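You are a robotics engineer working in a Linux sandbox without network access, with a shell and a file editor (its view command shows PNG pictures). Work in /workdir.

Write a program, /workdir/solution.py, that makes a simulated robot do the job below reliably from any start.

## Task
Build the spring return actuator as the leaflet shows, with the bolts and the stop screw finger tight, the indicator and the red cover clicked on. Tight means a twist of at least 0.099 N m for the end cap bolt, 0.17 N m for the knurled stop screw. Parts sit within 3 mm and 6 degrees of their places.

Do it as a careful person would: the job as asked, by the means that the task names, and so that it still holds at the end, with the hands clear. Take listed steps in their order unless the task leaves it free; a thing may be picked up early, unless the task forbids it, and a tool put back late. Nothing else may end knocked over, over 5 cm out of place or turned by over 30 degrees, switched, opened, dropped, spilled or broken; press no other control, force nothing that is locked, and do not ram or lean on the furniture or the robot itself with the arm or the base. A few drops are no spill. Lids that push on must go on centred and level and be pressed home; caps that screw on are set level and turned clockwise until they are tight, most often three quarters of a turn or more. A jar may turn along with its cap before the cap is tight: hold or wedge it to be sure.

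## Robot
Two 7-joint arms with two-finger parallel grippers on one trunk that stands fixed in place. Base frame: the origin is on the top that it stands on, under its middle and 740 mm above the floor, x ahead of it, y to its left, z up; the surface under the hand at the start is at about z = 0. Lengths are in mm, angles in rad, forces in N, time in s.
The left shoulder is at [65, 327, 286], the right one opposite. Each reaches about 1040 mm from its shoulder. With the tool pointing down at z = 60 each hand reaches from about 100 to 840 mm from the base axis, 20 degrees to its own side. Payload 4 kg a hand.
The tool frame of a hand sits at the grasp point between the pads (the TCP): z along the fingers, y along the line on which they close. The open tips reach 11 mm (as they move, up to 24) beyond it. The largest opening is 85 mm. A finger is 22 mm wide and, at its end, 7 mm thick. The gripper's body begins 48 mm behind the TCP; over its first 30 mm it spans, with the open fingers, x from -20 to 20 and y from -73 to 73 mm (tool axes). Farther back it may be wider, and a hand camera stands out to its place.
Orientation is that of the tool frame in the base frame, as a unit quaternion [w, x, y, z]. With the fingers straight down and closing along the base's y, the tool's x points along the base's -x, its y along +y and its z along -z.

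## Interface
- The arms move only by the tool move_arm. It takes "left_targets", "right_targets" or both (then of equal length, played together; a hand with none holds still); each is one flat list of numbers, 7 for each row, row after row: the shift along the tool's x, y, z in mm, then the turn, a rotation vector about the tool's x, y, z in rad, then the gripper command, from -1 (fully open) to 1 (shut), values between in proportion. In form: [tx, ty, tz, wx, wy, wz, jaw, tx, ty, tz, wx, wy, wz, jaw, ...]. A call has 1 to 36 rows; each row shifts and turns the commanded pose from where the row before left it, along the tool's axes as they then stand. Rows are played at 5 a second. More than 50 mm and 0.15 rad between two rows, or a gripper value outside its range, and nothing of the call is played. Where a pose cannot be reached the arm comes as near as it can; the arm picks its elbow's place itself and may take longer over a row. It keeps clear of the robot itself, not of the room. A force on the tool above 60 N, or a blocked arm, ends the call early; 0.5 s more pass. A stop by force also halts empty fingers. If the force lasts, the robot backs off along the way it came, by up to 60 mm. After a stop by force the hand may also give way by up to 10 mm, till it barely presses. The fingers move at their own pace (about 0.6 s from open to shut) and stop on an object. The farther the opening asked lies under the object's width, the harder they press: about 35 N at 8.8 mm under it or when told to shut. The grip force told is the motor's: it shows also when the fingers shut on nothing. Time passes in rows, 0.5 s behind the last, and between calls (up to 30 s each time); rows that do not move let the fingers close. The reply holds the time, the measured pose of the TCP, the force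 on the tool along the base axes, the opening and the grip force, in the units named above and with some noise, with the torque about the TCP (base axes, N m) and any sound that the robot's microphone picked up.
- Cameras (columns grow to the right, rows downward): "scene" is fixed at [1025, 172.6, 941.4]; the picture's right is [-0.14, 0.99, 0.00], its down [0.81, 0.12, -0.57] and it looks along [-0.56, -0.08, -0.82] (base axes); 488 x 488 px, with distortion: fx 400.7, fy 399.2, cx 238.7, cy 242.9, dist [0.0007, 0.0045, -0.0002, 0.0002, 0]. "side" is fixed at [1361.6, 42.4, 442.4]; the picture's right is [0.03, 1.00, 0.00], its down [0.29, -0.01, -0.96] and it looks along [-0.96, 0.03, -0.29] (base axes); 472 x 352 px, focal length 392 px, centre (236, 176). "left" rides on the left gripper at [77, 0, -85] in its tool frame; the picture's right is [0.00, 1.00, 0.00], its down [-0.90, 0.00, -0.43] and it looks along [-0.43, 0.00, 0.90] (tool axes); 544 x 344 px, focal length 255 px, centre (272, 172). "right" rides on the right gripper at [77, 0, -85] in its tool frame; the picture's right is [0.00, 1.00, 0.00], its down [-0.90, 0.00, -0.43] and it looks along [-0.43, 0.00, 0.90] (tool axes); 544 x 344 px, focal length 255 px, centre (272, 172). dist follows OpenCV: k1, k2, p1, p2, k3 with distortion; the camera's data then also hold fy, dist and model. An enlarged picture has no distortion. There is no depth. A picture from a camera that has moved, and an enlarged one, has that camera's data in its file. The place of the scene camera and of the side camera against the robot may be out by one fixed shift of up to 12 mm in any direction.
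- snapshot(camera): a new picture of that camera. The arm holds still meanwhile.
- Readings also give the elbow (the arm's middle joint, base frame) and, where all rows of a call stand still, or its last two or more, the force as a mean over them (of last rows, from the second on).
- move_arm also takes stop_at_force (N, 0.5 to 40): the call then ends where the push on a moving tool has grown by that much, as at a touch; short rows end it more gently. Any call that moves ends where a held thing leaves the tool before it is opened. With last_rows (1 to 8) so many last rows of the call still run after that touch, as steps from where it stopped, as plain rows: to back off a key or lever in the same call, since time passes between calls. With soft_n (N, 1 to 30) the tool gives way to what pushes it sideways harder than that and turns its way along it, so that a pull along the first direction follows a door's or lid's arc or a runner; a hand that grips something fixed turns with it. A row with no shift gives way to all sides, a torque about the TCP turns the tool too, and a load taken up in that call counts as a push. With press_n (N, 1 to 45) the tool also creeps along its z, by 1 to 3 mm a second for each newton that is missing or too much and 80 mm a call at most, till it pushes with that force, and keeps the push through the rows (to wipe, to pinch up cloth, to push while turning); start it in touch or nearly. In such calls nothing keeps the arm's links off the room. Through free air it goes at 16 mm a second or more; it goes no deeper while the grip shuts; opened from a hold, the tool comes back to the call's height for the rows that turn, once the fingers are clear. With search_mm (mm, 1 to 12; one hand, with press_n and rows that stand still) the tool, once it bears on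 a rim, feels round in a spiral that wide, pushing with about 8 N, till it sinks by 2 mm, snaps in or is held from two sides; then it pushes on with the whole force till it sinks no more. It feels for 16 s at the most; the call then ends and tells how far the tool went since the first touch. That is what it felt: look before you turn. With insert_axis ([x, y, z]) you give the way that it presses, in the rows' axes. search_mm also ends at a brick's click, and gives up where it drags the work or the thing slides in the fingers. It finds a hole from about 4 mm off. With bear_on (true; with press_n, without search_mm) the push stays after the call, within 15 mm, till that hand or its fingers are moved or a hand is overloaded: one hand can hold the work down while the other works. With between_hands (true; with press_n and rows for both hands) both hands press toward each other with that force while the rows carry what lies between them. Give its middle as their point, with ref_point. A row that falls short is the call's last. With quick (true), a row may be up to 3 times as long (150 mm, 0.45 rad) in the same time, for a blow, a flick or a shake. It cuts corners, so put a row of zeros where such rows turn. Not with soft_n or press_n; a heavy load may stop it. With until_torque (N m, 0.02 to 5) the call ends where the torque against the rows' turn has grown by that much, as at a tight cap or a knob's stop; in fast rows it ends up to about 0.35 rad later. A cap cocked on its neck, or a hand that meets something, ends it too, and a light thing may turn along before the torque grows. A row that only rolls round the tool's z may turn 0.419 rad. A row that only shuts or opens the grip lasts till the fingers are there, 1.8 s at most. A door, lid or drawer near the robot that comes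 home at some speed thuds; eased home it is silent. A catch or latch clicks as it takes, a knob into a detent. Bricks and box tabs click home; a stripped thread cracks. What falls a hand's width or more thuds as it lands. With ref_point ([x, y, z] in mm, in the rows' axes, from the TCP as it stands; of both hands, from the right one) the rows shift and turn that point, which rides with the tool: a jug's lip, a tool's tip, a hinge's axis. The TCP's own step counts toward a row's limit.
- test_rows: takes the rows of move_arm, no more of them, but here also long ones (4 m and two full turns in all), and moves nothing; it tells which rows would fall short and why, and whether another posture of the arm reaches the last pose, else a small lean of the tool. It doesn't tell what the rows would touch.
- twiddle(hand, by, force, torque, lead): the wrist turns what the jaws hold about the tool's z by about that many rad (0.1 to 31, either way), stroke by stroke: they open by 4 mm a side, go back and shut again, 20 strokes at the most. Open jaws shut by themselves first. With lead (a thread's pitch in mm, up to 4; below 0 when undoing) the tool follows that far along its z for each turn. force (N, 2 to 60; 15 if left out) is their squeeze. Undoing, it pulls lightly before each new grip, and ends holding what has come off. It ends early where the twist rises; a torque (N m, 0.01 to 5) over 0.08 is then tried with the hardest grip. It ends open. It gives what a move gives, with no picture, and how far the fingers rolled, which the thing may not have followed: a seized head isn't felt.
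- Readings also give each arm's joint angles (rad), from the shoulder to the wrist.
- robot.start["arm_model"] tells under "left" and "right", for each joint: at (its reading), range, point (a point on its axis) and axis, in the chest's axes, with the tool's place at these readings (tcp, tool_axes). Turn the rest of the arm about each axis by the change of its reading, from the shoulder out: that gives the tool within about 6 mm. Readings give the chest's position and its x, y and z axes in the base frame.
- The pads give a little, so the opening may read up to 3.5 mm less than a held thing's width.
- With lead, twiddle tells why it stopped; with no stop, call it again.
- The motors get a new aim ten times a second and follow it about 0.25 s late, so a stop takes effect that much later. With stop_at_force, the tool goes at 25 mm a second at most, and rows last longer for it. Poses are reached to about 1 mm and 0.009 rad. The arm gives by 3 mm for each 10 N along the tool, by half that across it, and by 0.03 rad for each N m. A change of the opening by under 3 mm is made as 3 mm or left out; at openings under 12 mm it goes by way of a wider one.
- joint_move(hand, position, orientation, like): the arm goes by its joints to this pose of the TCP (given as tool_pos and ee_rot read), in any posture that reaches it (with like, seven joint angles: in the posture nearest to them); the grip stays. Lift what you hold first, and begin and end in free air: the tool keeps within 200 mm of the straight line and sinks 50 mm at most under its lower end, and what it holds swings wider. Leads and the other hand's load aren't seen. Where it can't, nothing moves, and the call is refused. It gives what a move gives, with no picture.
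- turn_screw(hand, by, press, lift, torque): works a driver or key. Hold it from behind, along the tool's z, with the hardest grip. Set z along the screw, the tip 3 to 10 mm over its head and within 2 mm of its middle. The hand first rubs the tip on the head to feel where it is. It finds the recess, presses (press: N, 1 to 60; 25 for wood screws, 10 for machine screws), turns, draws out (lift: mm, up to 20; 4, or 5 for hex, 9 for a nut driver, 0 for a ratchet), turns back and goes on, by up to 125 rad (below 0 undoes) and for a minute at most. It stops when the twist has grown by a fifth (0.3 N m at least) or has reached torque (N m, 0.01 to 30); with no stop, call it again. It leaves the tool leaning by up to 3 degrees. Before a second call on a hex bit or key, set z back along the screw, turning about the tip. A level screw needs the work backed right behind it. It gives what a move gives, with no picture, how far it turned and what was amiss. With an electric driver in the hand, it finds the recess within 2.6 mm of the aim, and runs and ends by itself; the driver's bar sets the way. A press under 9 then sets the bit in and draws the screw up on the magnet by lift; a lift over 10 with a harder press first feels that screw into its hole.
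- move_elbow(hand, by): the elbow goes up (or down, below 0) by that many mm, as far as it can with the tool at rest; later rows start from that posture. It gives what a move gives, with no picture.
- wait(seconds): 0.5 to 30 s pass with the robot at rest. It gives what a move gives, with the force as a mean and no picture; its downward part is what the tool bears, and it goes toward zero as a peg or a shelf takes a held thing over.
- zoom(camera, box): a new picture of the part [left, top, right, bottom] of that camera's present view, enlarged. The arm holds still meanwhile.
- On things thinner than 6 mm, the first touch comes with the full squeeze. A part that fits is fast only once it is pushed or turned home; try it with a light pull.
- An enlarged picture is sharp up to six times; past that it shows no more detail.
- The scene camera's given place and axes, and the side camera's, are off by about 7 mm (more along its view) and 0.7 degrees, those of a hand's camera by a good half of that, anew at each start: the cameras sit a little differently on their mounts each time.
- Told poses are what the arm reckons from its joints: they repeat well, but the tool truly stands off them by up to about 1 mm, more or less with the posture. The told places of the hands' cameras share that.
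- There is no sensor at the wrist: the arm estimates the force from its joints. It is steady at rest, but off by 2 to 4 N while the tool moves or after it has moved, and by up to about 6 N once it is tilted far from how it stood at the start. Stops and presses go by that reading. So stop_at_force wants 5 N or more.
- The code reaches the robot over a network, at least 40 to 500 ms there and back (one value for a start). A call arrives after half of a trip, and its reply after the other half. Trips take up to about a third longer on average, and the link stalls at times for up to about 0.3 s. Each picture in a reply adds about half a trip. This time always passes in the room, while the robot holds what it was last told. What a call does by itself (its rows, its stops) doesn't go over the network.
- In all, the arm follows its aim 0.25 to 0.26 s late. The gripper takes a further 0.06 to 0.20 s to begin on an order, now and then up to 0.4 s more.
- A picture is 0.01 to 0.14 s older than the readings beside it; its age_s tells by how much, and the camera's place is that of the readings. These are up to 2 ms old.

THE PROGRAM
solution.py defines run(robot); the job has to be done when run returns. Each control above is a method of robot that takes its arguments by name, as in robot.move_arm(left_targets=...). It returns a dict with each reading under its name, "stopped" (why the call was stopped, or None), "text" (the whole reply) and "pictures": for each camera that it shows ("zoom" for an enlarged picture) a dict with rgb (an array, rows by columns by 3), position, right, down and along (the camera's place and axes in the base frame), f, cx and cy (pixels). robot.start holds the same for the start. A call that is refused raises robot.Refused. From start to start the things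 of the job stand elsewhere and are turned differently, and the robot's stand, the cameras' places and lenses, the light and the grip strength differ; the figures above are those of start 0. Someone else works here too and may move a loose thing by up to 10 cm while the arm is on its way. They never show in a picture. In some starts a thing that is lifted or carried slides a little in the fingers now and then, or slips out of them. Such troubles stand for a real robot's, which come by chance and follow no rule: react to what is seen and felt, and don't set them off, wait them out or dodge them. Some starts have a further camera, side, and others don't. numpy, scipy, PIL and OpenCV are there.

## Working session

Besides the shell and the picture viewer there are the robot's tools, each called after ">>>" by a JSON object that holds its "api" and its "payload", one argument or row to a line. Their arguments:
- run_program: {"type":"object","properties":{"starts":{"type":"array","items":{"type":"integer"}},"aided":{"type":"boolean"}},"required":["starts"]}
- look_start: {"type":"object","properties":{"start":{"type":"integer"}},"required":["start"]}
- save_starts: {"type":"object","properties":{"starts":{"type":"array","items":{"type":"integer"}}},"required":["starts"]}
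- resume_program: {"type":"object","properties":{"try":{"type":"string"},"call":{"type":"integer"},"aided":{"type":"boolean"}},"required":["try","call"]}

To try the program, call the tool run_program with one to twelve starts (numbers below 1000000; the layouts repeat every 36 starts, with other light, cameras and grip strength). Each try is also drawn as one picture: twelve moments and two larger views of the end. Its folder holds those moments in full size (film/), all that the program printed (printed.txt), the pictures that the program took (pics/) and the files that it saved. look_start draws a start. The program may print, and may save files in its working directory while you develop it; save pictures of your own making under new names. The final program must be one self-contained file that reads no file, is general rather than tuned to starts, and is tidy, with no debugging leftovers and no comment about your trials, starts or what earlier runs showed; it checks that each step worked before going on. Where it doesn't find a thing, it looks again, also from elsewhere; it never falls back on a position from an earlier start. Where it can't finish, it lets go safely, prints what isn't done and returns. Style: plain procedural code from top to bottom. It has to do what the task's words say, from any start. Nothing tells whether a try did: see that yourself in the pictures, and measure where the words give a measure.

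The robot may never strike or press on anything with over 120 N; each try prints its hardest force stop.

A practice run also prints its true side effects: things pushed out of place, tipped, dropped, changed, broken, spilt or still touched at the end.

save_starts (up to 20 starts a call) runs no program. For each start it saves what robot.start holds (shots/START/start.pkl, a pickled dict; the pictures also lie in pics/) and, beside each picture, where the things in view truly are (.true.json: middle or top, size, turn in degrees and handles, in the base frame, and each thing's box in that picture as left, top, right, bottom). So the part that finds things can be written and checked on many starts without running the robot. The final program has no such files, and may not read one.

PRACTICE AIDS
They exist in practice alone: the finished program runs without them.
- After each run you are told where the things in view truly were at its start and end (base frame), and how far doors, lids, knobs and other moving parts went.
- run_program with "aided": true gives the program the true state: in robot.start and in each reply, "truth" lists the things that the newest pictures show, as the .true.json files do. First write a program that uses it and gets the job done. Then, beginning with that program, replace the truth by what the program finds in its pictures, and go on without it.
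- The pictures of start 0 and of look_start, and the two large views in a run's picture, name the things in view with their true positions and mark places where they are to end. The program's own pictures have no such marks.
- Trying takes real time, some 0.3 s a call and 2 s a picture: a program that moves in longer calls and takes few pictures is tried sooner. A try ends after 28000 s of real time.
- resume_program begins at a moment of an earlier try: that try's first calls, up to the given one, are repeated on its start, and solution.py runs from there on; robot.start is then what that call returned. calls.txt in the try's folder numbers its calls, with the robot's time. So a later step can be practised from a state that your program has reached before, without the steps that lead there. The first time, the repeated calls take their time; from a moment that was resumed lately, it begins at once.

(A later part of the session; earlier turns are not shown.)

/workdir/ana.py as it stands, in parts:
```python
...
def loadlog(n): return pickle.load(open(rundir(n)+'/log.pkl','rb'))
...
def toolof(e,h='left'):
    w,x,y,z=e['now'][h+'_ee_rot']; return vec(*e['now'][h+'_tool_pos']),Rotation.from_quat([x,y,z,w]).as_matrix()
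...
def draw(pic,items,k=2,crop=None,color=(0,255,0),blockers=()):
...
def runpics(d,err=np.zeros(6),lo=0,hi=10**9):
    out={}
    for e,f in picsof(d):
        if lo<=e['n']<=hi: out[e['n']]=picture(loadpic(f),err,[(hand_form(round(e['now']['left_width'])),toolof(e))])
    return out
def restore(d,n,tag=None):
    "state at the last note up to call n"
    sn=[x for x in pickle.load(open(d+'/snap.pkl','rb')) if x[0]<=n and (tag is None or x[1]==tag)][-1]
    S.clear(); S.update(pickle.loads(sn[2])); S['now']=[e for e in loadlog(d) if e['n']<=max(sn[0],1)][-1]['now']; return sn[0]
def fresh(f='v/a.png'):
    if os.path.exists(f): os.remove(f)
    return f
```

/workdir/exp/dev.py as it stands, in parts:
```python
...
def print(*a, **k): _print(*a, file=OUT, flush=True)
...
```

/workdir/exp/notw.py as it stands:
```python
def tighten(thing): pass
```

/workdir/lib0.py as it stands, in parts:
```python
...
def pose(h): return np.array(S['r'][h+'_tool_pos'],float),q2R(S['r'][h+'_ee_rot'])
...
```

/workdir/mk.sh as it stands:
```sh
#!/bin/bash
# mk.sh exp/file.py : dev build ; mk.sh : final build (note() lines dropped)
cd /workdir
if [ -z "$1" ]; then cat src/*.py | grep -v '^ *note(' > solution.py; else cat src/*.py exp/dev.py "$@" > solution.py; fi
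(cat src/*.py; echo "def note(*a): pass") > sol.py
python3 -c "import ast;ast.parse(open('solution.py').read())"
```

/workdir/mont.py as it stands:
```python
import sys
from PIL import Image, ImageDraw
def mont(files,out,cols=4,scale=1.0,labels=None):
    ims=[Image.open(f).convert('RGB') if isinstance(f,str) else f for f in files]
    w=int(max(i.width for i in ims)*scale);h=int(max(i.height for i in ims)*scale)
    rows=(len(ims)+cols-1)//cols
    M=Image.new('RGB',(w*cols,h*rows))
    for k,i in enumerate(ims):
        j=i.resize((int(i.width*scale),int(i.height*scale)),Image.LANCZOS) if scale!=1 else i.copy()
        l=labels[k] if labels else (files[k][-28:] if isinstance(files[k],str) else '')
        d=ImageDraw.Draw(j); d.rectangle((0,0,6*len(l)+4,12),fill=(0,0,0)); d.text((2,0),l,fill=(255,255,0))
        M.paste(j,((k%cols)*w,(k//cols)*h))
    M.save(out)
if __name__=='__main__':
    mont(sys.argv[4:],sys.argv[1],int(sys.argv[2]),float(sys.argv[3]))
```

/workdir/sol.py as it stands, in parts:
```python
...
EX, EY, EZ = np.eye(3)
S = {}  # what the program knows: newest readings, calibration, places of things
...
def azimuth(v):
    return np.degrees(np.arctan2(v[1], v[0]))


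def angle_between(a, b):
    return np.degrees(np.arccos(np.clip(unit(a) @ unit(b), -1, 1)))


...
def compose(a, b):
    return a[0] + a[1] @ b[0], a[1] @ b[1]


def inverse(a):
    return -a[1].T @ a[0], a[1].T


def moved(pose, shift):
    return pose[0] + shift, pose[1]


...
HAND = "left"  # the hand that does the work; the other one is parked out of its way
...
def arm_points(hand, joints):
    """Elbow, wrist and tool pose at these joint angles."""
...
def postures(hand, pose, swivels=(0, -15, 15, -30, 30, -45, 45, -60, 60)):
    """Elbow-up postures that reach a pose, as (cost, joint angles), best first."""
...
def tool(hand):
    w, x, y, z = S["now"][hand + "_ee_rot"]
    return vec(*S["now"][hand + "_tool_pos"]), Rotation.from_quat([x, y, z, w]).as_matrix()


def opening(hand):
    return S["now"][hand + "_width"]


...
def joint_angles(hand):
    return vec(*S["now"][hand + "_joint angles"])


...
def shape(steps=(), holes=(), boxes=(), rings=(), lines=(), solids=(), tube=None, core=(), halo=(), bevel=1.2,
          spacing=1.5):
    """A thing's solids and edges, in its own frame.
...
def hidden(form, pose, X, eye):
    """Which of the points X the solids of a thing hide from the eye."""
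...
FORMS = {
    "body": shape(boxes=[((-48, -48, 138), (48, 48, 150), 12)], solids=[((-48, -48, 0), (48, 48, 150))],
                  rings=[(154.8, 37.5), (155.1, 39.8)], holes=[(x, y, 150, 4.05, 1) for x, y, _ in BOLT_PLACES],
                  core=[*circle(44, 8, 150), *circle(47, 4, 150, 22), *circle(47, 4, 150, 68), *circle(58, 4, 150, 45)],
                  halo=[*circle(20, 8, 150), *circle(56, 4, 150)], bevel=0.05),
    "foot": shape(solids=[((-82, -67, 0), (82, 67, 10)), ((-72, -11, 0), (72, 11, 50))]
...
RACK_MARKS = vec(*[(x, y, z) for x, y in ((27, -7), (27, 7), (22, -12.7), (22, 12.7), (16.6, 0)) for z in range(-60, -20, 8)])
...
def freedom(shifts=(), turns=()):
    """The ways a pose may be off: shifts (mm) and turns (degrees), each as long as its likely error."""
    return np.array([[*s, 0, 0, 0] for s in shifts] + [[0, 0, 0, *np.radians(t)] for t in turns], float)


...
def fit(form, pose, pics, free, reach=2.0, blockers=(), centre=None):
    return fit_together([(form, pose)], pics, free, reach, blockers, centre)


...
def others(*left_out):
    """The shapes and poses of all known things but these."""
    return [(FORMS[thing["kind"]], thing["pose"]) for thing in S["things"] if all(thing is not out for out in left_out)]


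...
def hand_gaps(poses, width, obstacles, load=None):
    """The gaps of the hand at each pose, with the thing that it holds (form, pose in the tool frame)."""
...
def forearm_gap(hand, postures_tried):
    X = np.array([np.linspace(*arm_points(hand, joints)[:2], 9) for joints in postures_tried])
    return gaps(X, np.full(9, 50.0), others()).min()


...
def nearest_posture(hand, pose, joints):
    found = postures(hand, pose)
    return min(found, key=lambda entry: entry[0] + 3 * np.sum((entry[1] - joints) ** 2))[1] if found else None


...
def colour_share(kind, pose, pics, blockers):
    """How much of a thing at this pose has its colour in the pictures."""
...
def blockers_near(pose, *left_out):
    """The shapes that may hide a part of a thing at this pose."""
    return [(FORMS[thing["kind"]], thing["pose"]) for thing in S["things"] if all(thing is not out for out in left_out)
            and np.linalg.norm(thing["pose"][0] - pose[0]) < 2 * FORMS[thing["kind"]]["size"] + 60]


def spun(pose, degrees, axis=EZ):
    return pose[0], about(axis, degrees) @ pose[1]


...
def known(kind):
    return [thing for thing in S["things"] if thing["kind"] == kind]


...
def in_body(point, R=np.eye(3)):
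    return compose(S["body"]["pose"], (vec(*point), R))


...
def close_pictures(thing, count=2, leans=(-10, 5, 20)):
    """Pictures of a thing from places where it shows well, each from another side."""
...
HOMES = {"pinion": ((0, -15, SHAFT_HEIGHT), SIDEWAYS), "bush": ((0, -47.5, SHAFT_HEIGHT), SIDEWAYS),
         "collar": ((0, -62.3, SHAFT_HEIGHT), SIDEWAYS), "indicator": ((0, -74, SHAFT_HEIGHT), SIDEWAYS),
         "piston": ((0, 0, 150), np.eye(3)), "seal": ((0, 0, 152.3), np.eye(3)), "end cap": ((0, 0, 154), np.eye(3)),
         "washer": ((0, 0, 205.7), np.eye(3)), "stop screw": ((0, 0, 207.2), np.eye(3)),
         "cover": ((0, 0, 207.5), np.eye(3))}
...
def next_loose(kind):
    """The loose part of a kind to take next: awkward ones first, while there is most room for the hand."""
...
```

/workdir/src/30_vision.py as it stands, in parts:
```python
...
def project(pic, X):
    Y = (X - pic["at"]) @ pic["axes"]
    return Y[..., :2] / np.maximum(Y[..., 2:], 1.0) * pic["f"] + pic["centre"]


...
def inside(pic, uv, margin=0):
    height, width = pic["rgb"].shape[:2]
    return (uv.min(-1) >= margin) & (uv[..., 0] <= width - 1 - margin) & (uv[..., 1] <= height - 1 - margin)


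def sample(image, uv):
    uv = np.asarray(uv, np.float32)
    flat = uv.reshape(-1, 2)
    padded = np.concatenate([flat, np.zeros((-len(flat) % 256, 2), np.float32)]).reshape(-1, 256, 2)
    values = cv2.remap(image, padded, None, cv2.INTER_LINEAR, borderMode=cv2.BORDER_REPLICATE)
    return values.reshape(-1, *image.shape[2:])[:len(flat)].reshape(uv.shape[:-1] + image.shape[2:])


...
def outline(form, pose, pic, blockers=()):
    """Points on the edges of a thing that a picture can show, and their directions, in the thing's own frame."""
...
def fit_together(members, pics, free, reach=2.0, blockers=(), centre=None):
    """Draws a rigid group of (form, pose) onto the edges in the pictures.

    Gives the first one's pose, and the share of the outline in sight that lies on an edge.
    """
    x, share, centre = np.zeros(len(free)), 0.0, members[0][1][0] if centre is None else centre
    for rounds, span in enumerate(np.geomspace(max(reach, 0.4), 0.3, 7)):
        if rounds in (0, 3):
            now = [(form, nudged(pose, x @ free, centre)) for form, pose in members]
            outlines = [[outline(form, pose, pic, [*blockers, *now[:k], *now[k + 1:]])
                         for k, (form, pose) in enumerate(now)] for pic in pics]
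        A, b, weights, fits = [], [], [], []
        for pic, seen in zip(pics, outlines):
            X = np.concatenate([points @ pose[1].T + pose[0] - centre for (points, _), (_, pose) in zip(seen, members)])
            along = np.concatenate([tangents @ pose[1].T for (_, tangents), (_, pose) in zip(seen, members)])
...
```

```bash
cd /workdir && cut -c1-200 runs/015_start12/notes.txt | tail -32; echo; cut -c1-170 runs/015_start2/notes.txt | sed -n '4,200p' | grep -v "hover\|bias\|guarded" 
```

```text
[140 t=263] pushed on -1.56  [ 17.3 -17.9  -8.5]
[147 t=271] measured collar [ 0.02 -0.06  0.03] [ 0.33 -0.41  0.  ] 0.35 8
[151 t=278] inspected indicator B[ 324.91 -134.78   23.15] T90.1 z@-90 x@0.4 0.45 0.49
[151 t=278] grasp indicator ((90, 5, -7, 180, 90), np.float64(0.3), 51.4)
[154 t=284] hover indicator [-1.1   0.07  0.  ] 0.48 0.45
[156 t=286] hover indicator [-0.04 -0.02  0.  ] 0.44 0.45
[159 t=289] bias indicator [0.01 1.22 0.56] [-1.16 -0.    0.46] 37.20
[162 t=294] slide indicator [ 0.   -4.67  0.37] [-1.89 -0.01 -0.28] 0.53 0.61
[164 t=297] guarded indicator 10.10 stopped in..the force on the tool changed 
   !! [165] move_arm ['heard: snap'] stopped in row 8 (left hand): it sank and bears again, or is held from two sides; the commanded pose is now the measured one
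[165 t=305] pressed -8.50 heard: snap stopped in..it sank and bears again, or is
[174 t=318] measured indicator [ 0.34 -0.67  1.03] [-0.88 -0.03  0.58] 0.58 1
[178 t=324] inspected piston B[-218.64 -184.98   39.3 ] T65.9 z@-157 x@-66.9 0.58 0.58
[178 t=324] grasp piston ((20, 2.5, 2, 180, 90), np.float64(4.3), 30)
[181 t=329] hover piston [-0.39 -0.77  0.  ] 0.68 0.58
[183 t=331] hover piston [0.02 0.04 0.  ] 0.65 0.58
[186 t=334] bias piston [ 0.    0.08 -0.27] [ 0.33  0.   -0.35] 15.60
[190 t=342] slide piston [-0.01  0.14  1.01] [ 0.13 -0.01  1.28] 0.48 0.59
[192 t=348] guarded piston 9.00 stopped in.. the force on the tool changed
[193 t=358] pressed -2.20  stopped in..it sank and bears again, or is
[201 t=369] measured piston [-0.01 -0.51 -0.5 ] [ 0.43  0.1  -0.3 ] 0.81 1
Trying again: no clear way leads to a pose.
Trying again: no clear way leads to a pose.
Trying again: no clear way leads to a pose.
Trying again: no clear way leads to a pose.
Trying again: no clear way leads to a pose.
Trying again: no clear way leads to a pose.
Trying again: no clear way leads to a pose.
Trying again: no clear way leads to a pose.
Stopped: the spring could not be fitted.
Not done: springs, seal, end cap, bolts, washer, stop screw, cover.
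real 457 cpu 106

[46 t=102] inspected pinion B[ 159.86 -133.64   16.77] T90.5 z@-90 x@-74.4 0.60 0.59
[46 t=102] grasp pinion ((80, 5, 22.5, 180, 0), np.float64(0.8), 31.6)
[58 t=116] slide pinion [0.06 0.   0.02] [ 0.   -0.12  0.  ] 0.47 0.54
[68 t=132] measured pinion [-0.53 -0.07 13.63] [-0.08 -1.22 -0.  ] 0.63 1
[73 t=140] pushed -0.71 0.31
[74 t=143] pushed on -1.48  [ 17.4 -16.9  -1.1]
[82 t=151] measured pinion [-0.33 -0.02 -0.58] [-0.16 -1.16  0.  ] 0.63 1
[86 t=157] inspected bush B[ 218.4  -128.12   21.53] T90.5 z@-90 x@-71.4 0.39 0.43
[86 t=157] grasp bush ((80, 8, 1.9, 180, 0), np.float64(2.9), 47.4)
[97 t=171] slide bush [0.26 0.   0.23] [ 0.   -0.17  0.  ] 0.47 0.47
[100 t=187] pressed -0.70  stopped in..it sank and bears again, or is
[109 t=199] measured bush [0.4  0.24 1.39] [-0.13  0.73 -0.  ] 0.32 15
[113 t=206] inspected collar B[ 269.69 -134.21   19.39] T89.5 z@89 x@-70.9 0.38 0.43
[113 t=206] grasp collar ((90, 5, -3.1, 180, 15), np.float64(3.6), 43.4)
[124 t=221] slide collar [-0.09 -0.02 -0.05] [-0.01  0.04  0.  ] 0.48 0.50
[127 t=235] pressed -1.10  stopped in..it sank and bears again, or is
[135 t=246] measured collar [-0.16 -0.33  0.74] [-0.11  0.37  0.  ] 0.26 8
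[139 t=252] inspected indicator B[ 323.73 -133.96   22.93] T90.5 z@-90 x@-0.2 0.46 0.46
[139 t=252] grasp indicator ((90, 5, -7, 180, 90), np.float64(0.3), 51.4)
[150 t=266] slide indicator [-0.02 -0.48  0.15] [ 0.06 -0.01 -0.89] 0.60 0.72
   !! [153] move_arm ['heard: snap'] stopped in row 8 (left hand): it sank and bears again, or is held from two sides; the commanded pose is now the measured one
[153 t=279] pressed -5.90 heard: snap stopped in..it sank and bears again, or is
[162 t=291] measured indicator [ 0.39 -1.14 -0.15] [ 0.1  -0.03 -0.68] 0.49 1
[172 t=308] inspected piston B[-131.86  -86.3    74.82] T7.9 z@75 x@47.9 0.65 0.65
[172 t=308] grasp piston ((10, 0, 2, 0, 225), np.float64(1.4), 30)
[185 t=332] slide piston [-0.1  -0.12  0.16] [-0.01  0.03 -0.96] 0.68 0.63
[188 t=353] pressed 46.90  None
[192 t=356] slide piston [0.15 0.35 1.59] [ 4.02 -4.18  6.1 ] 0.66 0.63
[195 t=371] pressed 44.70  None
[199 t=374] slide piston [0.32 0.57 1.54] [ 5.67 -5.84  6.78] 0.56 0.63
[202 t=392] pressed 60.40  None
Trying again: the piston did not go in.
[222 t=422] inspected piston B[-131.58  -83.22   74.61] T8.2 z@67 x@116.5 0.71 0.71
[222 t=422] grasp piston ((0, 0, 2, 0, 285), np.float64(1.8), 30)
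[236 t=452] slide piston [-0.23  0.86 -0.03] [ 0.34  0.09 -0.3 ] 0.64 0.60
[239 t=465] pressed -0.60  stopped in..it sank and bears again, or is
[246 t=474] measured piston [ 0.42  0.28 -0.03] [ 0.56  0.06 -0.25] 0.71 1
[250 t=480] inspected spring B[-78.28 164.84   9.57] T89.7 z@57 x@-73.3 0.32 0.31
[250 t=480] grasp spring None
[294 t=568] inspected spring B[-187.55    4.     19.02] T0.5 z@-73 x@-45.6 0.76 0.78
[294 t=568] grasp spring ((0, 0, 8, 0, 225), np.float64(0.6), 29.6)
[307 t=585] slide spring [-0.04 -0.04 -0.51] [-0.25  0.25  0.  ] 0.63 0.63
[316 t=598] measured spring [-0.17 -0.27  1.56] [-0.36 -0.    0.  ] 0.51 1
[320 t=604] inspected spring B[-393.37  -41.34   18.58] T0.5 z@-73 x@-45.6 0.67 0.69
[320 t=604] grasp spring ((0, 0, 8, 0, 180), np.float64(0.3), 29.6)
[332 t=621] slide spring [0.1  0.   0.36] [ 0.   -0.54 -0.  ] 0.61 0.70
[342 t=634] measured spring [-0.02 -0.66  1.3 ] [ 0.09 -0.12 -0.  ] 0.46 1
[346 t=641] inspected spring B[-421.98 -166.16   18.16] T0.5 z@-73 x@-45.6 0.82 0.81
[346 t=641] grasp spring ((0, 0, 8, 0, 240), np.float64(0.2), 29.6)
[357 t=656] slide spring [-0.06 -0.1  -0.28] [-0.36  0.2   0.  ] 0.65 0.67
[366 t=668] measured spring [0.32 0.41 1.7 ] [-0.02 -0.18 -0.  ] 0.46 1
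[372 t=675] inspected spring B[ 62.49 -74.45  16.92] T0.5 z@-73 x@-45.6 0.72 0.71
[372 t=675] grasp spring ((20, 5, 8, 0, 315), np.float64(3.5), 29.6)
[385 t=723] slide spring [-0.06  0.06  0.17] [ 0.21  0.21 -0.  ] 0.57 0.66
[395 t=735] measured spring [-0.17  0.03 -0.67] [ 0.24 -0.12 -0.  ] 0.67 1
[400 t=742] inspected spring B[ -42.86 -158.51   17.15] T0.5 z@-73 x@-45.6 0.82 0.80
[400 t=742] grasp spring ((0, 0, 8, 0, 210), np.float64(1.8), 29.6)
[412 t=769] slide spring [0.08 0.05 1.03] [-0.09  0.16  0.  ] 0.69 0.64
[422 t=783] measured spring [ 0.49 -0.08  1.93] [0.17 0.02 0.  ] 0.43 12
Trying again: no spring was found.
Trying again: no spring was found.
Trying again: no spring was found.
Trying again: no spring was found.
Trying again: no spring was found.
Trying again: no spring was found.
Trying again: no spring was found.
Stopped: the spring could not be fitted.
Not done: springs, seal, end cap, bolts, washer, stop screw, cover.
real 1208 cpu 274
```

```bash
cd /workdir
python3 - <<'EOF'
from ana import *
d='runs/015_start2'
L=loadlog(d)
for e in L:
    if 163<=e['n']<=172 or 246<=e['n']<=294: print(e['n'],e['name'],np.round(toolof(e)[0]).tolist(),round(e['now']['left_width']),e['held'] and e['held'][0], end=' | ')
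restore(d,172); P=runpics(d,S['camera_error'],163,172); t=known('piston')[0]
ims=[draw(p,[(FORMS['piston'],t['pose'])],1) for p in P.values()]
restore(d,250); P=runpics(d,S['camera_error'],246,250); t=S['things'][-1]
ims+=[draw(p,[(FORMS['spring'],t['pose'])],1) for p in P.values()]
mont(ims,fresh(),2,1.0)
EOF
```

```text
163 joint_move [389.0, 28.0, 129.0] 85 None | 164 zoom [389.0, 28.0, 129.0] 85 None | 165 joint_move [320.0, -12.0, 129.0] 85 None | 166 zoom [320.0, -12.0, 129.0] 85 None | 167 joint_move [294.0, 33.0, 138.0] 85 None | 168 zoom [294.0, 33.0, 138.0] 85 None | 169 move_arm [294.0, 33.0, 168.0] 85 None | 170 joint_move [400.0, 108.0, 246.0] 85 None | 171 move_arm [400.0, 108.0, 187.0] 85 None | 172 zoom [400.0, 108.0, 187.0] 85 None | 246 zoom [355.0, 160.0, 212.0] 85 None | 247 joint_move [226.0, 118.0, 194.0] 85 None | 248 zoom [226.0, 118.0, 194.0] 85 None | 249 joint_move [327.0, 292.0, 193.0] 85 None | 250 zoom [327.0, 292.0, 193.0] 85 None | 251 move_arm [327.0, 292.0, 193.0] 30 None | 252 joint_move [201.0, 226.0, 158.0] 30 None | 253 move_arm [201.0, 226.0, 98.0] 30 None | 254 zoom [201.0, 226.0, 98.0] 30 None | 255 move_arm [196.0, 253.0, 50.0] 30 None | 256 zoom [196.0, 253.0, 50.0] 30 None | 257 move_arm [193.0, 264.0, 28.0] 30 None | 258 move_arm [193.0, 264.0, 28.0] 16 None | 259 zoom [193.0, 264.0, 28.0] 16 spring | 260 move_arm [193.0, 264.0, 79.0] 16 spring | 261 move_arm [193.0, 265.0, 180.0] 16 spring | 262 joint_move [229.0, 85.0, 74.0] 16 spring | 263 move_arm [229.0, 85.0, 43.0] 16 spring | 264 move_arm [230.0, 85.0, 28.0] 16 spring | 265 move_arm [230.0, 85.0, 28.0] 22 None | 266 move_arm [229.0, 63.0, 68.0] 22 None | 267 joint_move [235.0, 61.0, 74.0] 22 None | 268 move_arm [235.0, 62.0, 74.0] 85 None | 269 zoom [235.0, 62.0, 74.0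] 85 None | 270 joint_move [250.0, 77.0, 74.0] 85 None | 271 zoom [250.0, 77.0, 74.0] 85 None | 272 joint_move [238.0, 74.0, 272.0] 85 None | 273 zoom [238.0, 74.0, 272.0] 85 None | 274 zoom [238.0, 74.0, 272.0] 85 None | 275 zoom [238.0, 74.0, 272.0] 85 None | 276 zoom [238.0, 74.0, 272.0] 85 None | 277 zoom [238.0, 74.0, 272.0] 85 None | 278 joint_move [237.0, 98.0, 272.0] 85 None | 279 zoom [237.0, 98.0, 272.0] 85 None | 280 zoom [237.0, 98.0, 272.0] 85 None | 281 zoom [237.0, 98.0, 272.0] 85 None | 282 zoom [237.0, 98.0, 272.0] 85 None | 283 zoom [237.0, 98.0, 272.0] 85 None | 284 joint_move [222.0, 98.0, 226.0] 85 None | 285 joint_move [216.0, 73.0, 273.0] 85 None | 286 zoom [216.0, 73.0, 273.0] 85 None | 287 zoom [216.0, 73.0, 273.0] 85 None | 288 zoom [216.0, 73.0, 273.0] 85 None | 289 zoom [216.0, 73.0, 273.0] 85 None | 290 zoom [216.0, 73.0, 273.0] 85 None | 291 joint_move [244.0, 57.0, 85.0] 85 None | 292 zoom [244.0, 57.0, 85.0] 85 None | 293 joint_move [224.0, 51.0, 85.0] 85 None | 294 zoom [224.0, 51.0, 85.0] 85 None | 
```

View /workdir/v/a.png

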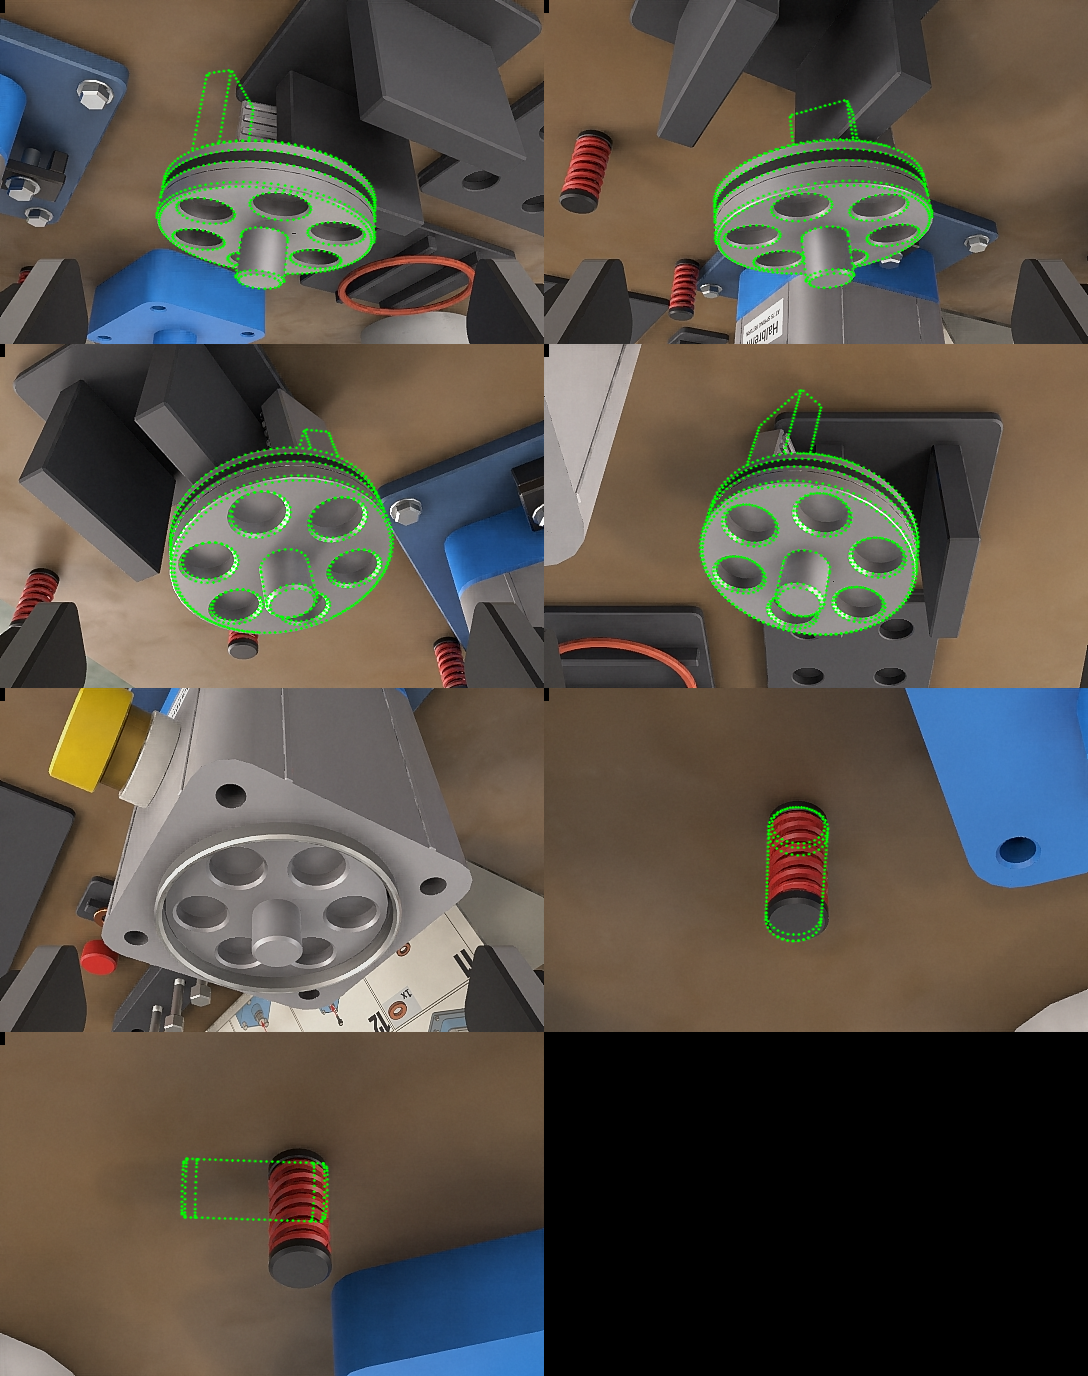

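```bash
cd /workdir && cat > t1.py <<'EOF'
from ana import *
d='runs/015_start12'
restore(d,201)
print(tool(HAND), joint_angles(HAND), opening(HAND))
for t in S['things']: print(t['kind'], t['pose'][0].round(), round(angle_between(t['pose'][1][:,2],EZ)), end='; ')
print()
print(hand_gaps([S['aim'][HAND]],85,others()).round())
t=next_loose('spring'); print(t['pose'])
import sol
def fake(pose):
    print('goal',pose[0],azimuth(pose[1][:,0]),postures(HAND,pose)[0], hand_gaps([pose],85,others()).min())
    start,now=S['aim'][HAND],joint_angles(HAND); joints=postures(HAND,pose)[0][1]
    for first,last in ((0,0),(100,100),(210,210),(350,350),(210,350)):
        up,down=moved(start,EZ*first),moved(pose,EZ*last)
        ends = nearest_posture(HAND, up, now) if first else now, nearest_posture(HAND, down, joints)
        print(first,last,ends)
        if ends[0] is None or ends[1] is None: continue
        way=np.linspace(*ends,25); poses=[arm_points(HAND,j)[2] for j in way]
        G=hand_gaps(poses,85,others()); print(G.min(1).round(),G.argmin(1),forearm_gap(HAND,way[::2]))
    raise SystemExit
sol.stand_at=fake
close_pictures(t)
EOF
OMP_NUM_THREADS=1 python3 t1.py
```

```text
(array([407.1, 187.5, 211.3]), array([[ 0.91, -0.26, -0.33],
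       [-0.24, -0.97,  0.09],
       [-0.34,  0.  , -0.94]])) [ 0.36  0.51  0.    1.56 -0.04  1.42 -0.08] 85.2
body [365. 202.   0.] 0; foot [365. 202.   0.] 0; leaflet [367. 522. 130.] 58; end cap [410.  77.   0.] 0; tray [631. 275.   0.] 0; rack [497. 410.   1.] 0; spring plate [231. -88.   0.] 0; seal plate [139.   4.   1.] 0; piston holder [333.  -0.   0.] 0; washer stand [520. 331.   1.] 0; seal [140.   4.  17.] 0; cover [505. 171.   0.] 0; spring [ 70. -83.  19.] 0; spring [287.  70.  19.] 0; spring [223. -11.  19.] 0; spring [154. 119.  19.] 0; spring [ 327. -151.   19.] 0; spring [ 79. -81.  25.] 0; washer [520. 331.  16.] 0; bolt [497. 409.  54.] 0; bolt [432. 345.  54.] 0; bolt [530. 442.  54.] 0; bolt [465. 377.  54.] 0; stop screw [774. 378.  11.] 90; pinion [376. 191. 100.] 91; bush [398. 168. 101.] 89; collar [409. 158. 101.] 90; indicator [418. 149. 100.] 89; piston [365. 200. 148.] 5; 
[[ 40.  40.  40.  40.  40.  40.  40.  40.  40.  40.  40.  40.  40.  40.  40.  40.  40.  40.  40.  40.  40.  40.  40.  40.  40.  40.  40.  40.  40.  40. 367.  40.  40.]]
(array([ 69.68, -83.18,  19.27]), array([[ 1.  ,  0.01,  0.  ],
       [-0.01,  1.  , -0.  ],
       [-0.  ,  0.  ,  1.  ]]))
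goal [  64.34 -103.11   86.12] -105.0 (np.float64(0.6661351077327786), array([ 1.23,  0.89, -0.69,  1.5 ,  0.54,  1.32, -0.23])) 25.045214417808495
0 0 (array([ 0.36,  0.51,  0.  ,  1.56, -0.04,  1.42, -0.08]), array([ 1.23,  0.89, -0.69,  1.5 ,  0.54,  1.32, -0.23]))
[40. 40. 35. 30. 27. 25. 23. 21. 26. 40. 40. 40. 40. 40. 40. 40. 40. 40. 40. 40. 40. 39. 34. 27. 25.] [ 0  0  1  1  1  1  1  1  1  0  0  0  0  0  0  0  0  0  0  0  0 18 30 30 30] 24.75276380625955
100 100 (array([ 0.36,  0.42, -0.  ,  1.36, -0.03,  1.7 , -0.1 ]), array([ 1.21,  0.76, -0.75,  1.39,  0.47,  1.54, -0.17]))
[40. 40. 40. 40. 40. 40. 40. 40. 40. 40. 40. 40. 40. 40. 40. 40. 40. 40. 40. 40. 40. 40. 40. 38. 33.] [ 0  0  0  0  0  0  0  0  0  0  0  0  0  0  0  0  0  0  0  0  0  0  0 32 32] 40.0
210 210 (None, array([ 1.22,  0.66, -0.79,  1.17,  0.42,  1.82, -0.11]))
350 350 (None, None)
210 350 (None, None)
```

```bash
cd /workdir && cat > t1.py <<'EOF'
from ana import *
d='runs/015_start12'
L=loadlog(d)
for e in L:
    if 201<=e['n']<=212: print(e['n'],e['name'],np.round(toolof(e)[0]).tolist(),e['now']['left_joint angles'])
restore(d,201); S['now']=L[205-1]['now']; S['aim'][HAND]=tool(HAND)
import sol
t=next_loose('spring')
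def fake(pose):
    print('goal',pose[0],azimuth(pose[1][:,0]),postures(HAND,pose)[0], hand_gaps([pose],85,others()).min())
    start,now=S['aim'][HAND],joint_angles(HAND); joints=postures(HAND,pose)[0][1]
    for first,last in ((0,0),(100,100),(210,210),(350,350),(210,350)):
        up,down=moved(start,EZ*first),moved(pose,EZ*last)
        ends = nearest_posture(HAND, up, now) if first else now, nearest_posture(HAND, down, joints)
        print(first,last,ends)
        if ends[0] is None or ends[1] is None: continue
        way=np.linspace(*ends,25); poses=[arm_points(HAND,j)[2] for j in way]
        G=hand_gaps(poses,85,others()); print(G.min(1).round(),G.argmin(1),forearm_gap(HAND,way[::2]))
    S['aim'][HAND]=pose; S['now']['left_joint angles']=joints
sol.stand_at=fake; sol.look=lambda *a:None
close_pictures(t)
EOF
OMP_NUM_THREADS=1 python3 t1.py
```

```text
201 zoom [407.0, 188.0, 211.0] [0.358, 0.508, 0.002, 1.564, -0.037, 1.417, -0.082]
202 joint_move [64.0, -103.0, 116.0] [1.237, 0.864, -0.691, 1.452, 0.517, 1.384, -0.197]
203 move_arm [64.0, -103.0, 86.0] [1.244, 0.906, -0.668, 1.478, 0.536, 1.321, -0.213]
204 zoom [64.0, -103.0, 86.0] [1.244, 0.906, -0.668, 1.478, 0.536, 1.321, -0.213]
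205 move_arm [61.0, -113.0, 115.0] [1.253, 0.88, -0.681, 1.414, 0.513, 1.398, -0.188]
206 move_arm [62.0, -113.0, 145.0] [1.25, 0.838, -0.691, 1.384, 0.489, 1.459, -0.171]
207 joint_move [64.0, -103.0, 86.0] [1.251, 0.902, -0.656, 1.477, 0.527, 1.318, -0.206]
208 zoom [64.0, -103.0, 86.0] [1.251, 0.902, -0.656, 1.477, 0.527, 1.318, -0.206]
209 move_arm [61.0, -113.0, 114.0] [1.26, 0.876, -0.667, 1.415, 0.504, 1.393, -0.182]
210 move_arm [62.0, -113.0, 145.0] [1.255, 0.833, -0.679, 1.384, 0.48, 1.456, -0.164]
211 joint_move [65.0, -103.0, 86.0] [1.248, 0.904, -0.66, 1.477, 0.532, 1.318, -0.208]
212 zoom [65.0, -103.0, 86.0] [1.248, 0.904, -0.66, 1.477, 0.532, 1.318, -0.208]
goal [  64.34 -103.11   86.12] -105.0 (np.float64(0.6661351077327786), array([ 1.23,  0.89, -0.69,  1.5 ,  0.54,  1.32, -0.23])) 25.045214417808495
0 0 (array([ 1.25,  0.88, -0.68,  1.41,  0.51,  1.4 , -0.19]), array([ 1.23,  0.89, -0.69,  1.5 ,  0.54,  1.32, -0.23]))
[16. 17. 17. 18. 18. 19. 20. 20. 21. 21. 22. 23. 23. 24. 25. 25. 26. 26. 27. 28. 28. 28. 27. 26. 25.] [32 32 32 32 32 32 32 32 32 32 32 32 32 32 32 32 32 32 32 32 32 30 30 30 30] 9.573276214896794
100 100 (array([ 1.23,  0.75, -0.75,  1.3 ,  0.45,  1.63, -0.15]), array([ 1.21,  0.76, -0.75,  1.39,  0.47,  1.54, -0.17]))
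[23. 23. 23. 24. 24. 25. 25. 26. 26. 26. 27. 27. 28. 28. 29. 29. 29. 30. 30. 31. 31. 32. 32. 33. 33.] [32 32 32 32 32 32 32 32 32 32 32 32 32 32 32 32 32 32 32 32 32 32 32 32 32] 40.0
210 210 (array([ 1.27,  0.67, -0.76,  1.05,  0.41,  1.92, -0.08]), array([ 1.22,  0.66, -0.79,  1.17,  0.42,  1.82, -0.11]))
[28. 28. 28. 28. 29. 29. 29. 29. 30. 30. 31. 31. 31. 32. 32. 33. 33. 33. 34. 34. 35. 35. 36. 36. 37.] [32 32 32 32 32 32 32 32 32 32 32 32 32 32 32 32 32 32 32 32 32 32 32 32 32] 32.192973686280496
350 350 (None, None)
210 350 (array([ 1.27,  0.67, -0.76,  1.05,  0.41,  1.92, -0.08]), None)
goal [ -67.45 -119.93  205.19] -165.00000000000003 (np.float64(0.7195116621149997), array([2.25, 0.65, 0.41, 1.38, 0.05, 1.35, 0.97])) 40.0
0 0 (array([ 1.23,  0.89, -0.69,  1.5 ,  0.54,  1.32, -0.23]), array([2.25, 0.65, 0.41, 1.38, 0.05, 1.35, 0.97]))
[25. 22. 19. 17. 15. 13. 11. 10.  9.  8.  8.  8. 11. 15. 20. 26. 33. 40. 40. 40. 40. 40. 40. 40. 40.] [30 30 30 30 30 30 30 30 30 30 30 30 30 30 30 30 30  0  0  0  0  0  0  0  0] -60.166474683630796
100 100 (array([ 1.21,  0.76, -0.75,  1.39,  0.47,  1.54, -0.17]), array([2.25, 0.57, 0.42, 1.18, 0.07, 1.62, 1.01]))
[33. 30. 28. 28. 30. 33. 37. 40. 40. 40. 40. 40. 40. 40. 40. 40. 40. 40. 40. 40. 40. 40. 40. 40. 40.] [32 32 32 32 32 32 32  0  0  0  0  0  0  0  0  0  0  0  0  0  0  0  0  0  0] -66.53480707336865
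210 210 (array([ 1.22,  0.66, -0.79,  1.17,  0.42,  1.82, -0.11]), array([ 2.32,  0.62,  0.74,  0.82, -0.08,  1.96,  1.2 ]))
[37. 35. 31. 29. 27. 28. 30. 33. 38. 40. 40. 40. 40. 40. 40. 40. 40. 40. 40. 40. 40. 40. 40. 40. 40.] [32 32 32 32 32 32 32 32 32  0  0  0  0  0  0  0  0  0  0  0  0  0  0  0  0] -62.96026878297873
350 350 (None, None)
210 350 (array([ 1.22,  0.66, -0.79,  1.17,  0.42,  1.82, -0.11]), None)
```

```bash
cd /workdir && cat > t1.py <<'EOF'
from ana import *
d='runs/015_start0'; ims=[]
for lo,n,kind,home in((297,305,'spring',None),(128,136,'collar',1),(101,110,'bush',1)):
    restore(d,n); P=runpics(d,S['camera_error'],lo,n); t=S['things'][-1]
    pose=t['pose'] if not home else in_body(*HOMES[kind])
    bl=blockers_near(pose,t)
    q,sh=fit(FORMS[kind],pose,list(P.values()),freedom(np.eye(3)),2,bl)
    print(kind,sh,colour_share(kind,q,list(P.values()),bl),compose(inverse(S['body']['pose']),q)[0])
    ims+=[draw(p,[(FORMS[kind],q)],1,blockers=bl) for p in P.values()]
mont(ims,fresh(),2,1.0)
EOF
OMP_NUM_THREADS=1 python3 t1.py
```

```text
spring 0.6553556347158503 0.9823341369628906 [ 11.62  22.56 161.57]
collar 0.29005350098885124 0.825032114982605 [  0.39 -62.09  99.58]
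bush 0.3829642944675882 0.8669876456260681 [  0.61 -47.28  99.35]
```

View /workdir/v/a.png

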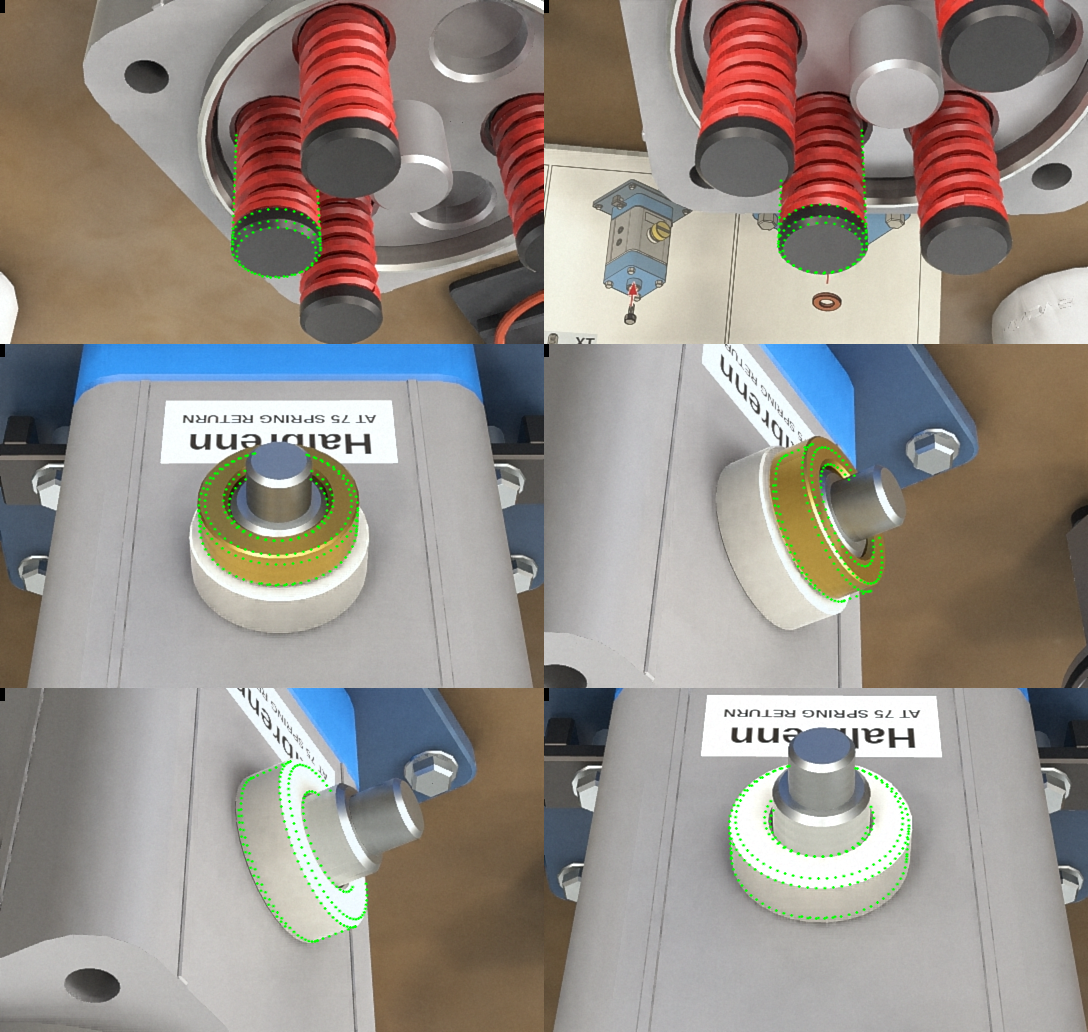

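```bash
cd /workdir && python3 - <<'EOF'
p='src/30_vision.py'; s=open(p).read()
s=s.replace('''    for rounds, span in enumerate(np.geomspace(max(reach, 0.4), 0.3, 7)):''','''    for rounds, span in enumerate([*np.geomspace(max(reach, 0.4), 0.35, 6), 0.7]):''')
open(p,'w').write(s)
EOF
./mk.sh exp/notw.py; cat > t1.py <<'EOF'
from ana import *
RACK=shape(boxes=[((16.6,-12.7,-66),(27,12.7,-16),0)],spacing=1.5,bevel=0.5)
DISC=shape([(-16,0,37.1)])
for d,lo,n in(('runs/015_start0',163,172),('runs/015_start2',163,172),('runs/015_start2',213,222)):
    restore(d,n); P=list(runpics(d,S['camera_error'],lo,n).values())[-4:]; t=known('piston')[0]; bl=blockers_near(t['pose'],t)
    print(d,n,len(P))
    for k in range(0,360,60):
        pose=spun(t['pose'],k,t['pose'][1][:,2]); X=RACK_MARKS@pose[1].T+pose[0]; rgb=[]
        for p in P:
            uv=project(p,X); seen=inside(p,uv,2)
            for b in [(FORMS['piston'],pose),*p['fingers'],*bl]: seen&=~hidden(*b,X,p['at'])
            rgb+=list(sample(p['rgb'],uv)[seen]*S['gain'])
        rgb=np.array(rgb).reshape(-1,3); L=np.log(rgb+8); grey=np.hypot(L[:,0]-L[:,1]-0.05,L[:,2]-L[:,1]+0.06)<0.14; br=L.mean(1)-np.log(128)
        q,sh=fit(RACK,pose,P,freedom(0.3*np.eye(3)),1.0,[(DISC,pose),*bl])
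        print('  yaw',round(azimuth(pose[1][:,0])),'n',len(rgb),'notgrey',(~grey).sum(),'grey bright',np.histogram(br[grey],[-9,-.8,-.6,-.45,-.3,-.15,0,9])[0],'edge',round(sh,2),sum(len(outline(RACK,pose,p,[(DISC,pose),*bl])[0]) for p in P))
EOF
OMP_NUM_THREADS=1 python3 t1.py
```

```text
runs/015_start0 172 4
  yaw 74 n 24 notgrey 0 grey bright [ 0  0  0  3 11  0 10] edge 0.6 222
  yaw 134 n 13 notgrey 3 grey bright [1 0 1 1 4 1 2] edge 0.07 181
  yaw -166 n 5 notgrey 0 grey bright [1 2 0 0 1 1 0] edge 0.03 45
  yaw -106 n 19 notgrey 3 grey bright [13  3  0  0  0  0  0] edge 0.08 101
  yaw -46 n 25 notgrey 4 grey bright [16  3  0  0  1  0  1] edge 0.1 238
  yaw 14 n 32 notgrey 3 grey bright [9 6 3 1 1 0 9] edge 0.26 252
runs/015_start2 172 4
  yaw 93 n 20 notgrey 7 grey bright [1 2 2 0 3 3 2] edge 0.16 202
  yaw 153 n 16 notgrey 0 grey bright [0 1 3 1 5 6 0] edge 0.6 151
  yaw -147 n 14 notgrey 1 grey bright [8 1 4 0 0 0 0] edge 0.11 114
  yaw -87 n 27 notgrey 4 grey bright [18  5  0  0  0  0  0] edge 0.05 207
  yaw -27 n 40 notgrey 14 grey bright [15  7  1  0  0  0  3] edge 0.06 278
  yaw 33 n 34 notgrey 19 grey bright [6 4 1 1 0 1 2] edge 0.06 258
runs/015_start2 222 4
  yaw 162 n 16 notgrey 0 grey bright [0 5 1 0 2 8 0] edge 0.65 127
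  yaw -139 n 9 notgrey 0 grey bright [5 4 0 0 0 0 0] edge 0.03 97
  yaw -79 n 40 notgrey 12 grey bright [17  8  3  0  0  0  0] edge 0.08 285
  yaw -18 n 40 notgrey 17 grey bright [13  7  1  0  0  0  2] edge 0.06 290
  yaw 41 n 35 notgrey 20 grey bright [8 4 1 0 0 2 0] edge 0.08 289
  yaw 101 n 23 notgrey 11 grey bright [3 2 1 0 1 4 1] edge 0.08 217
```

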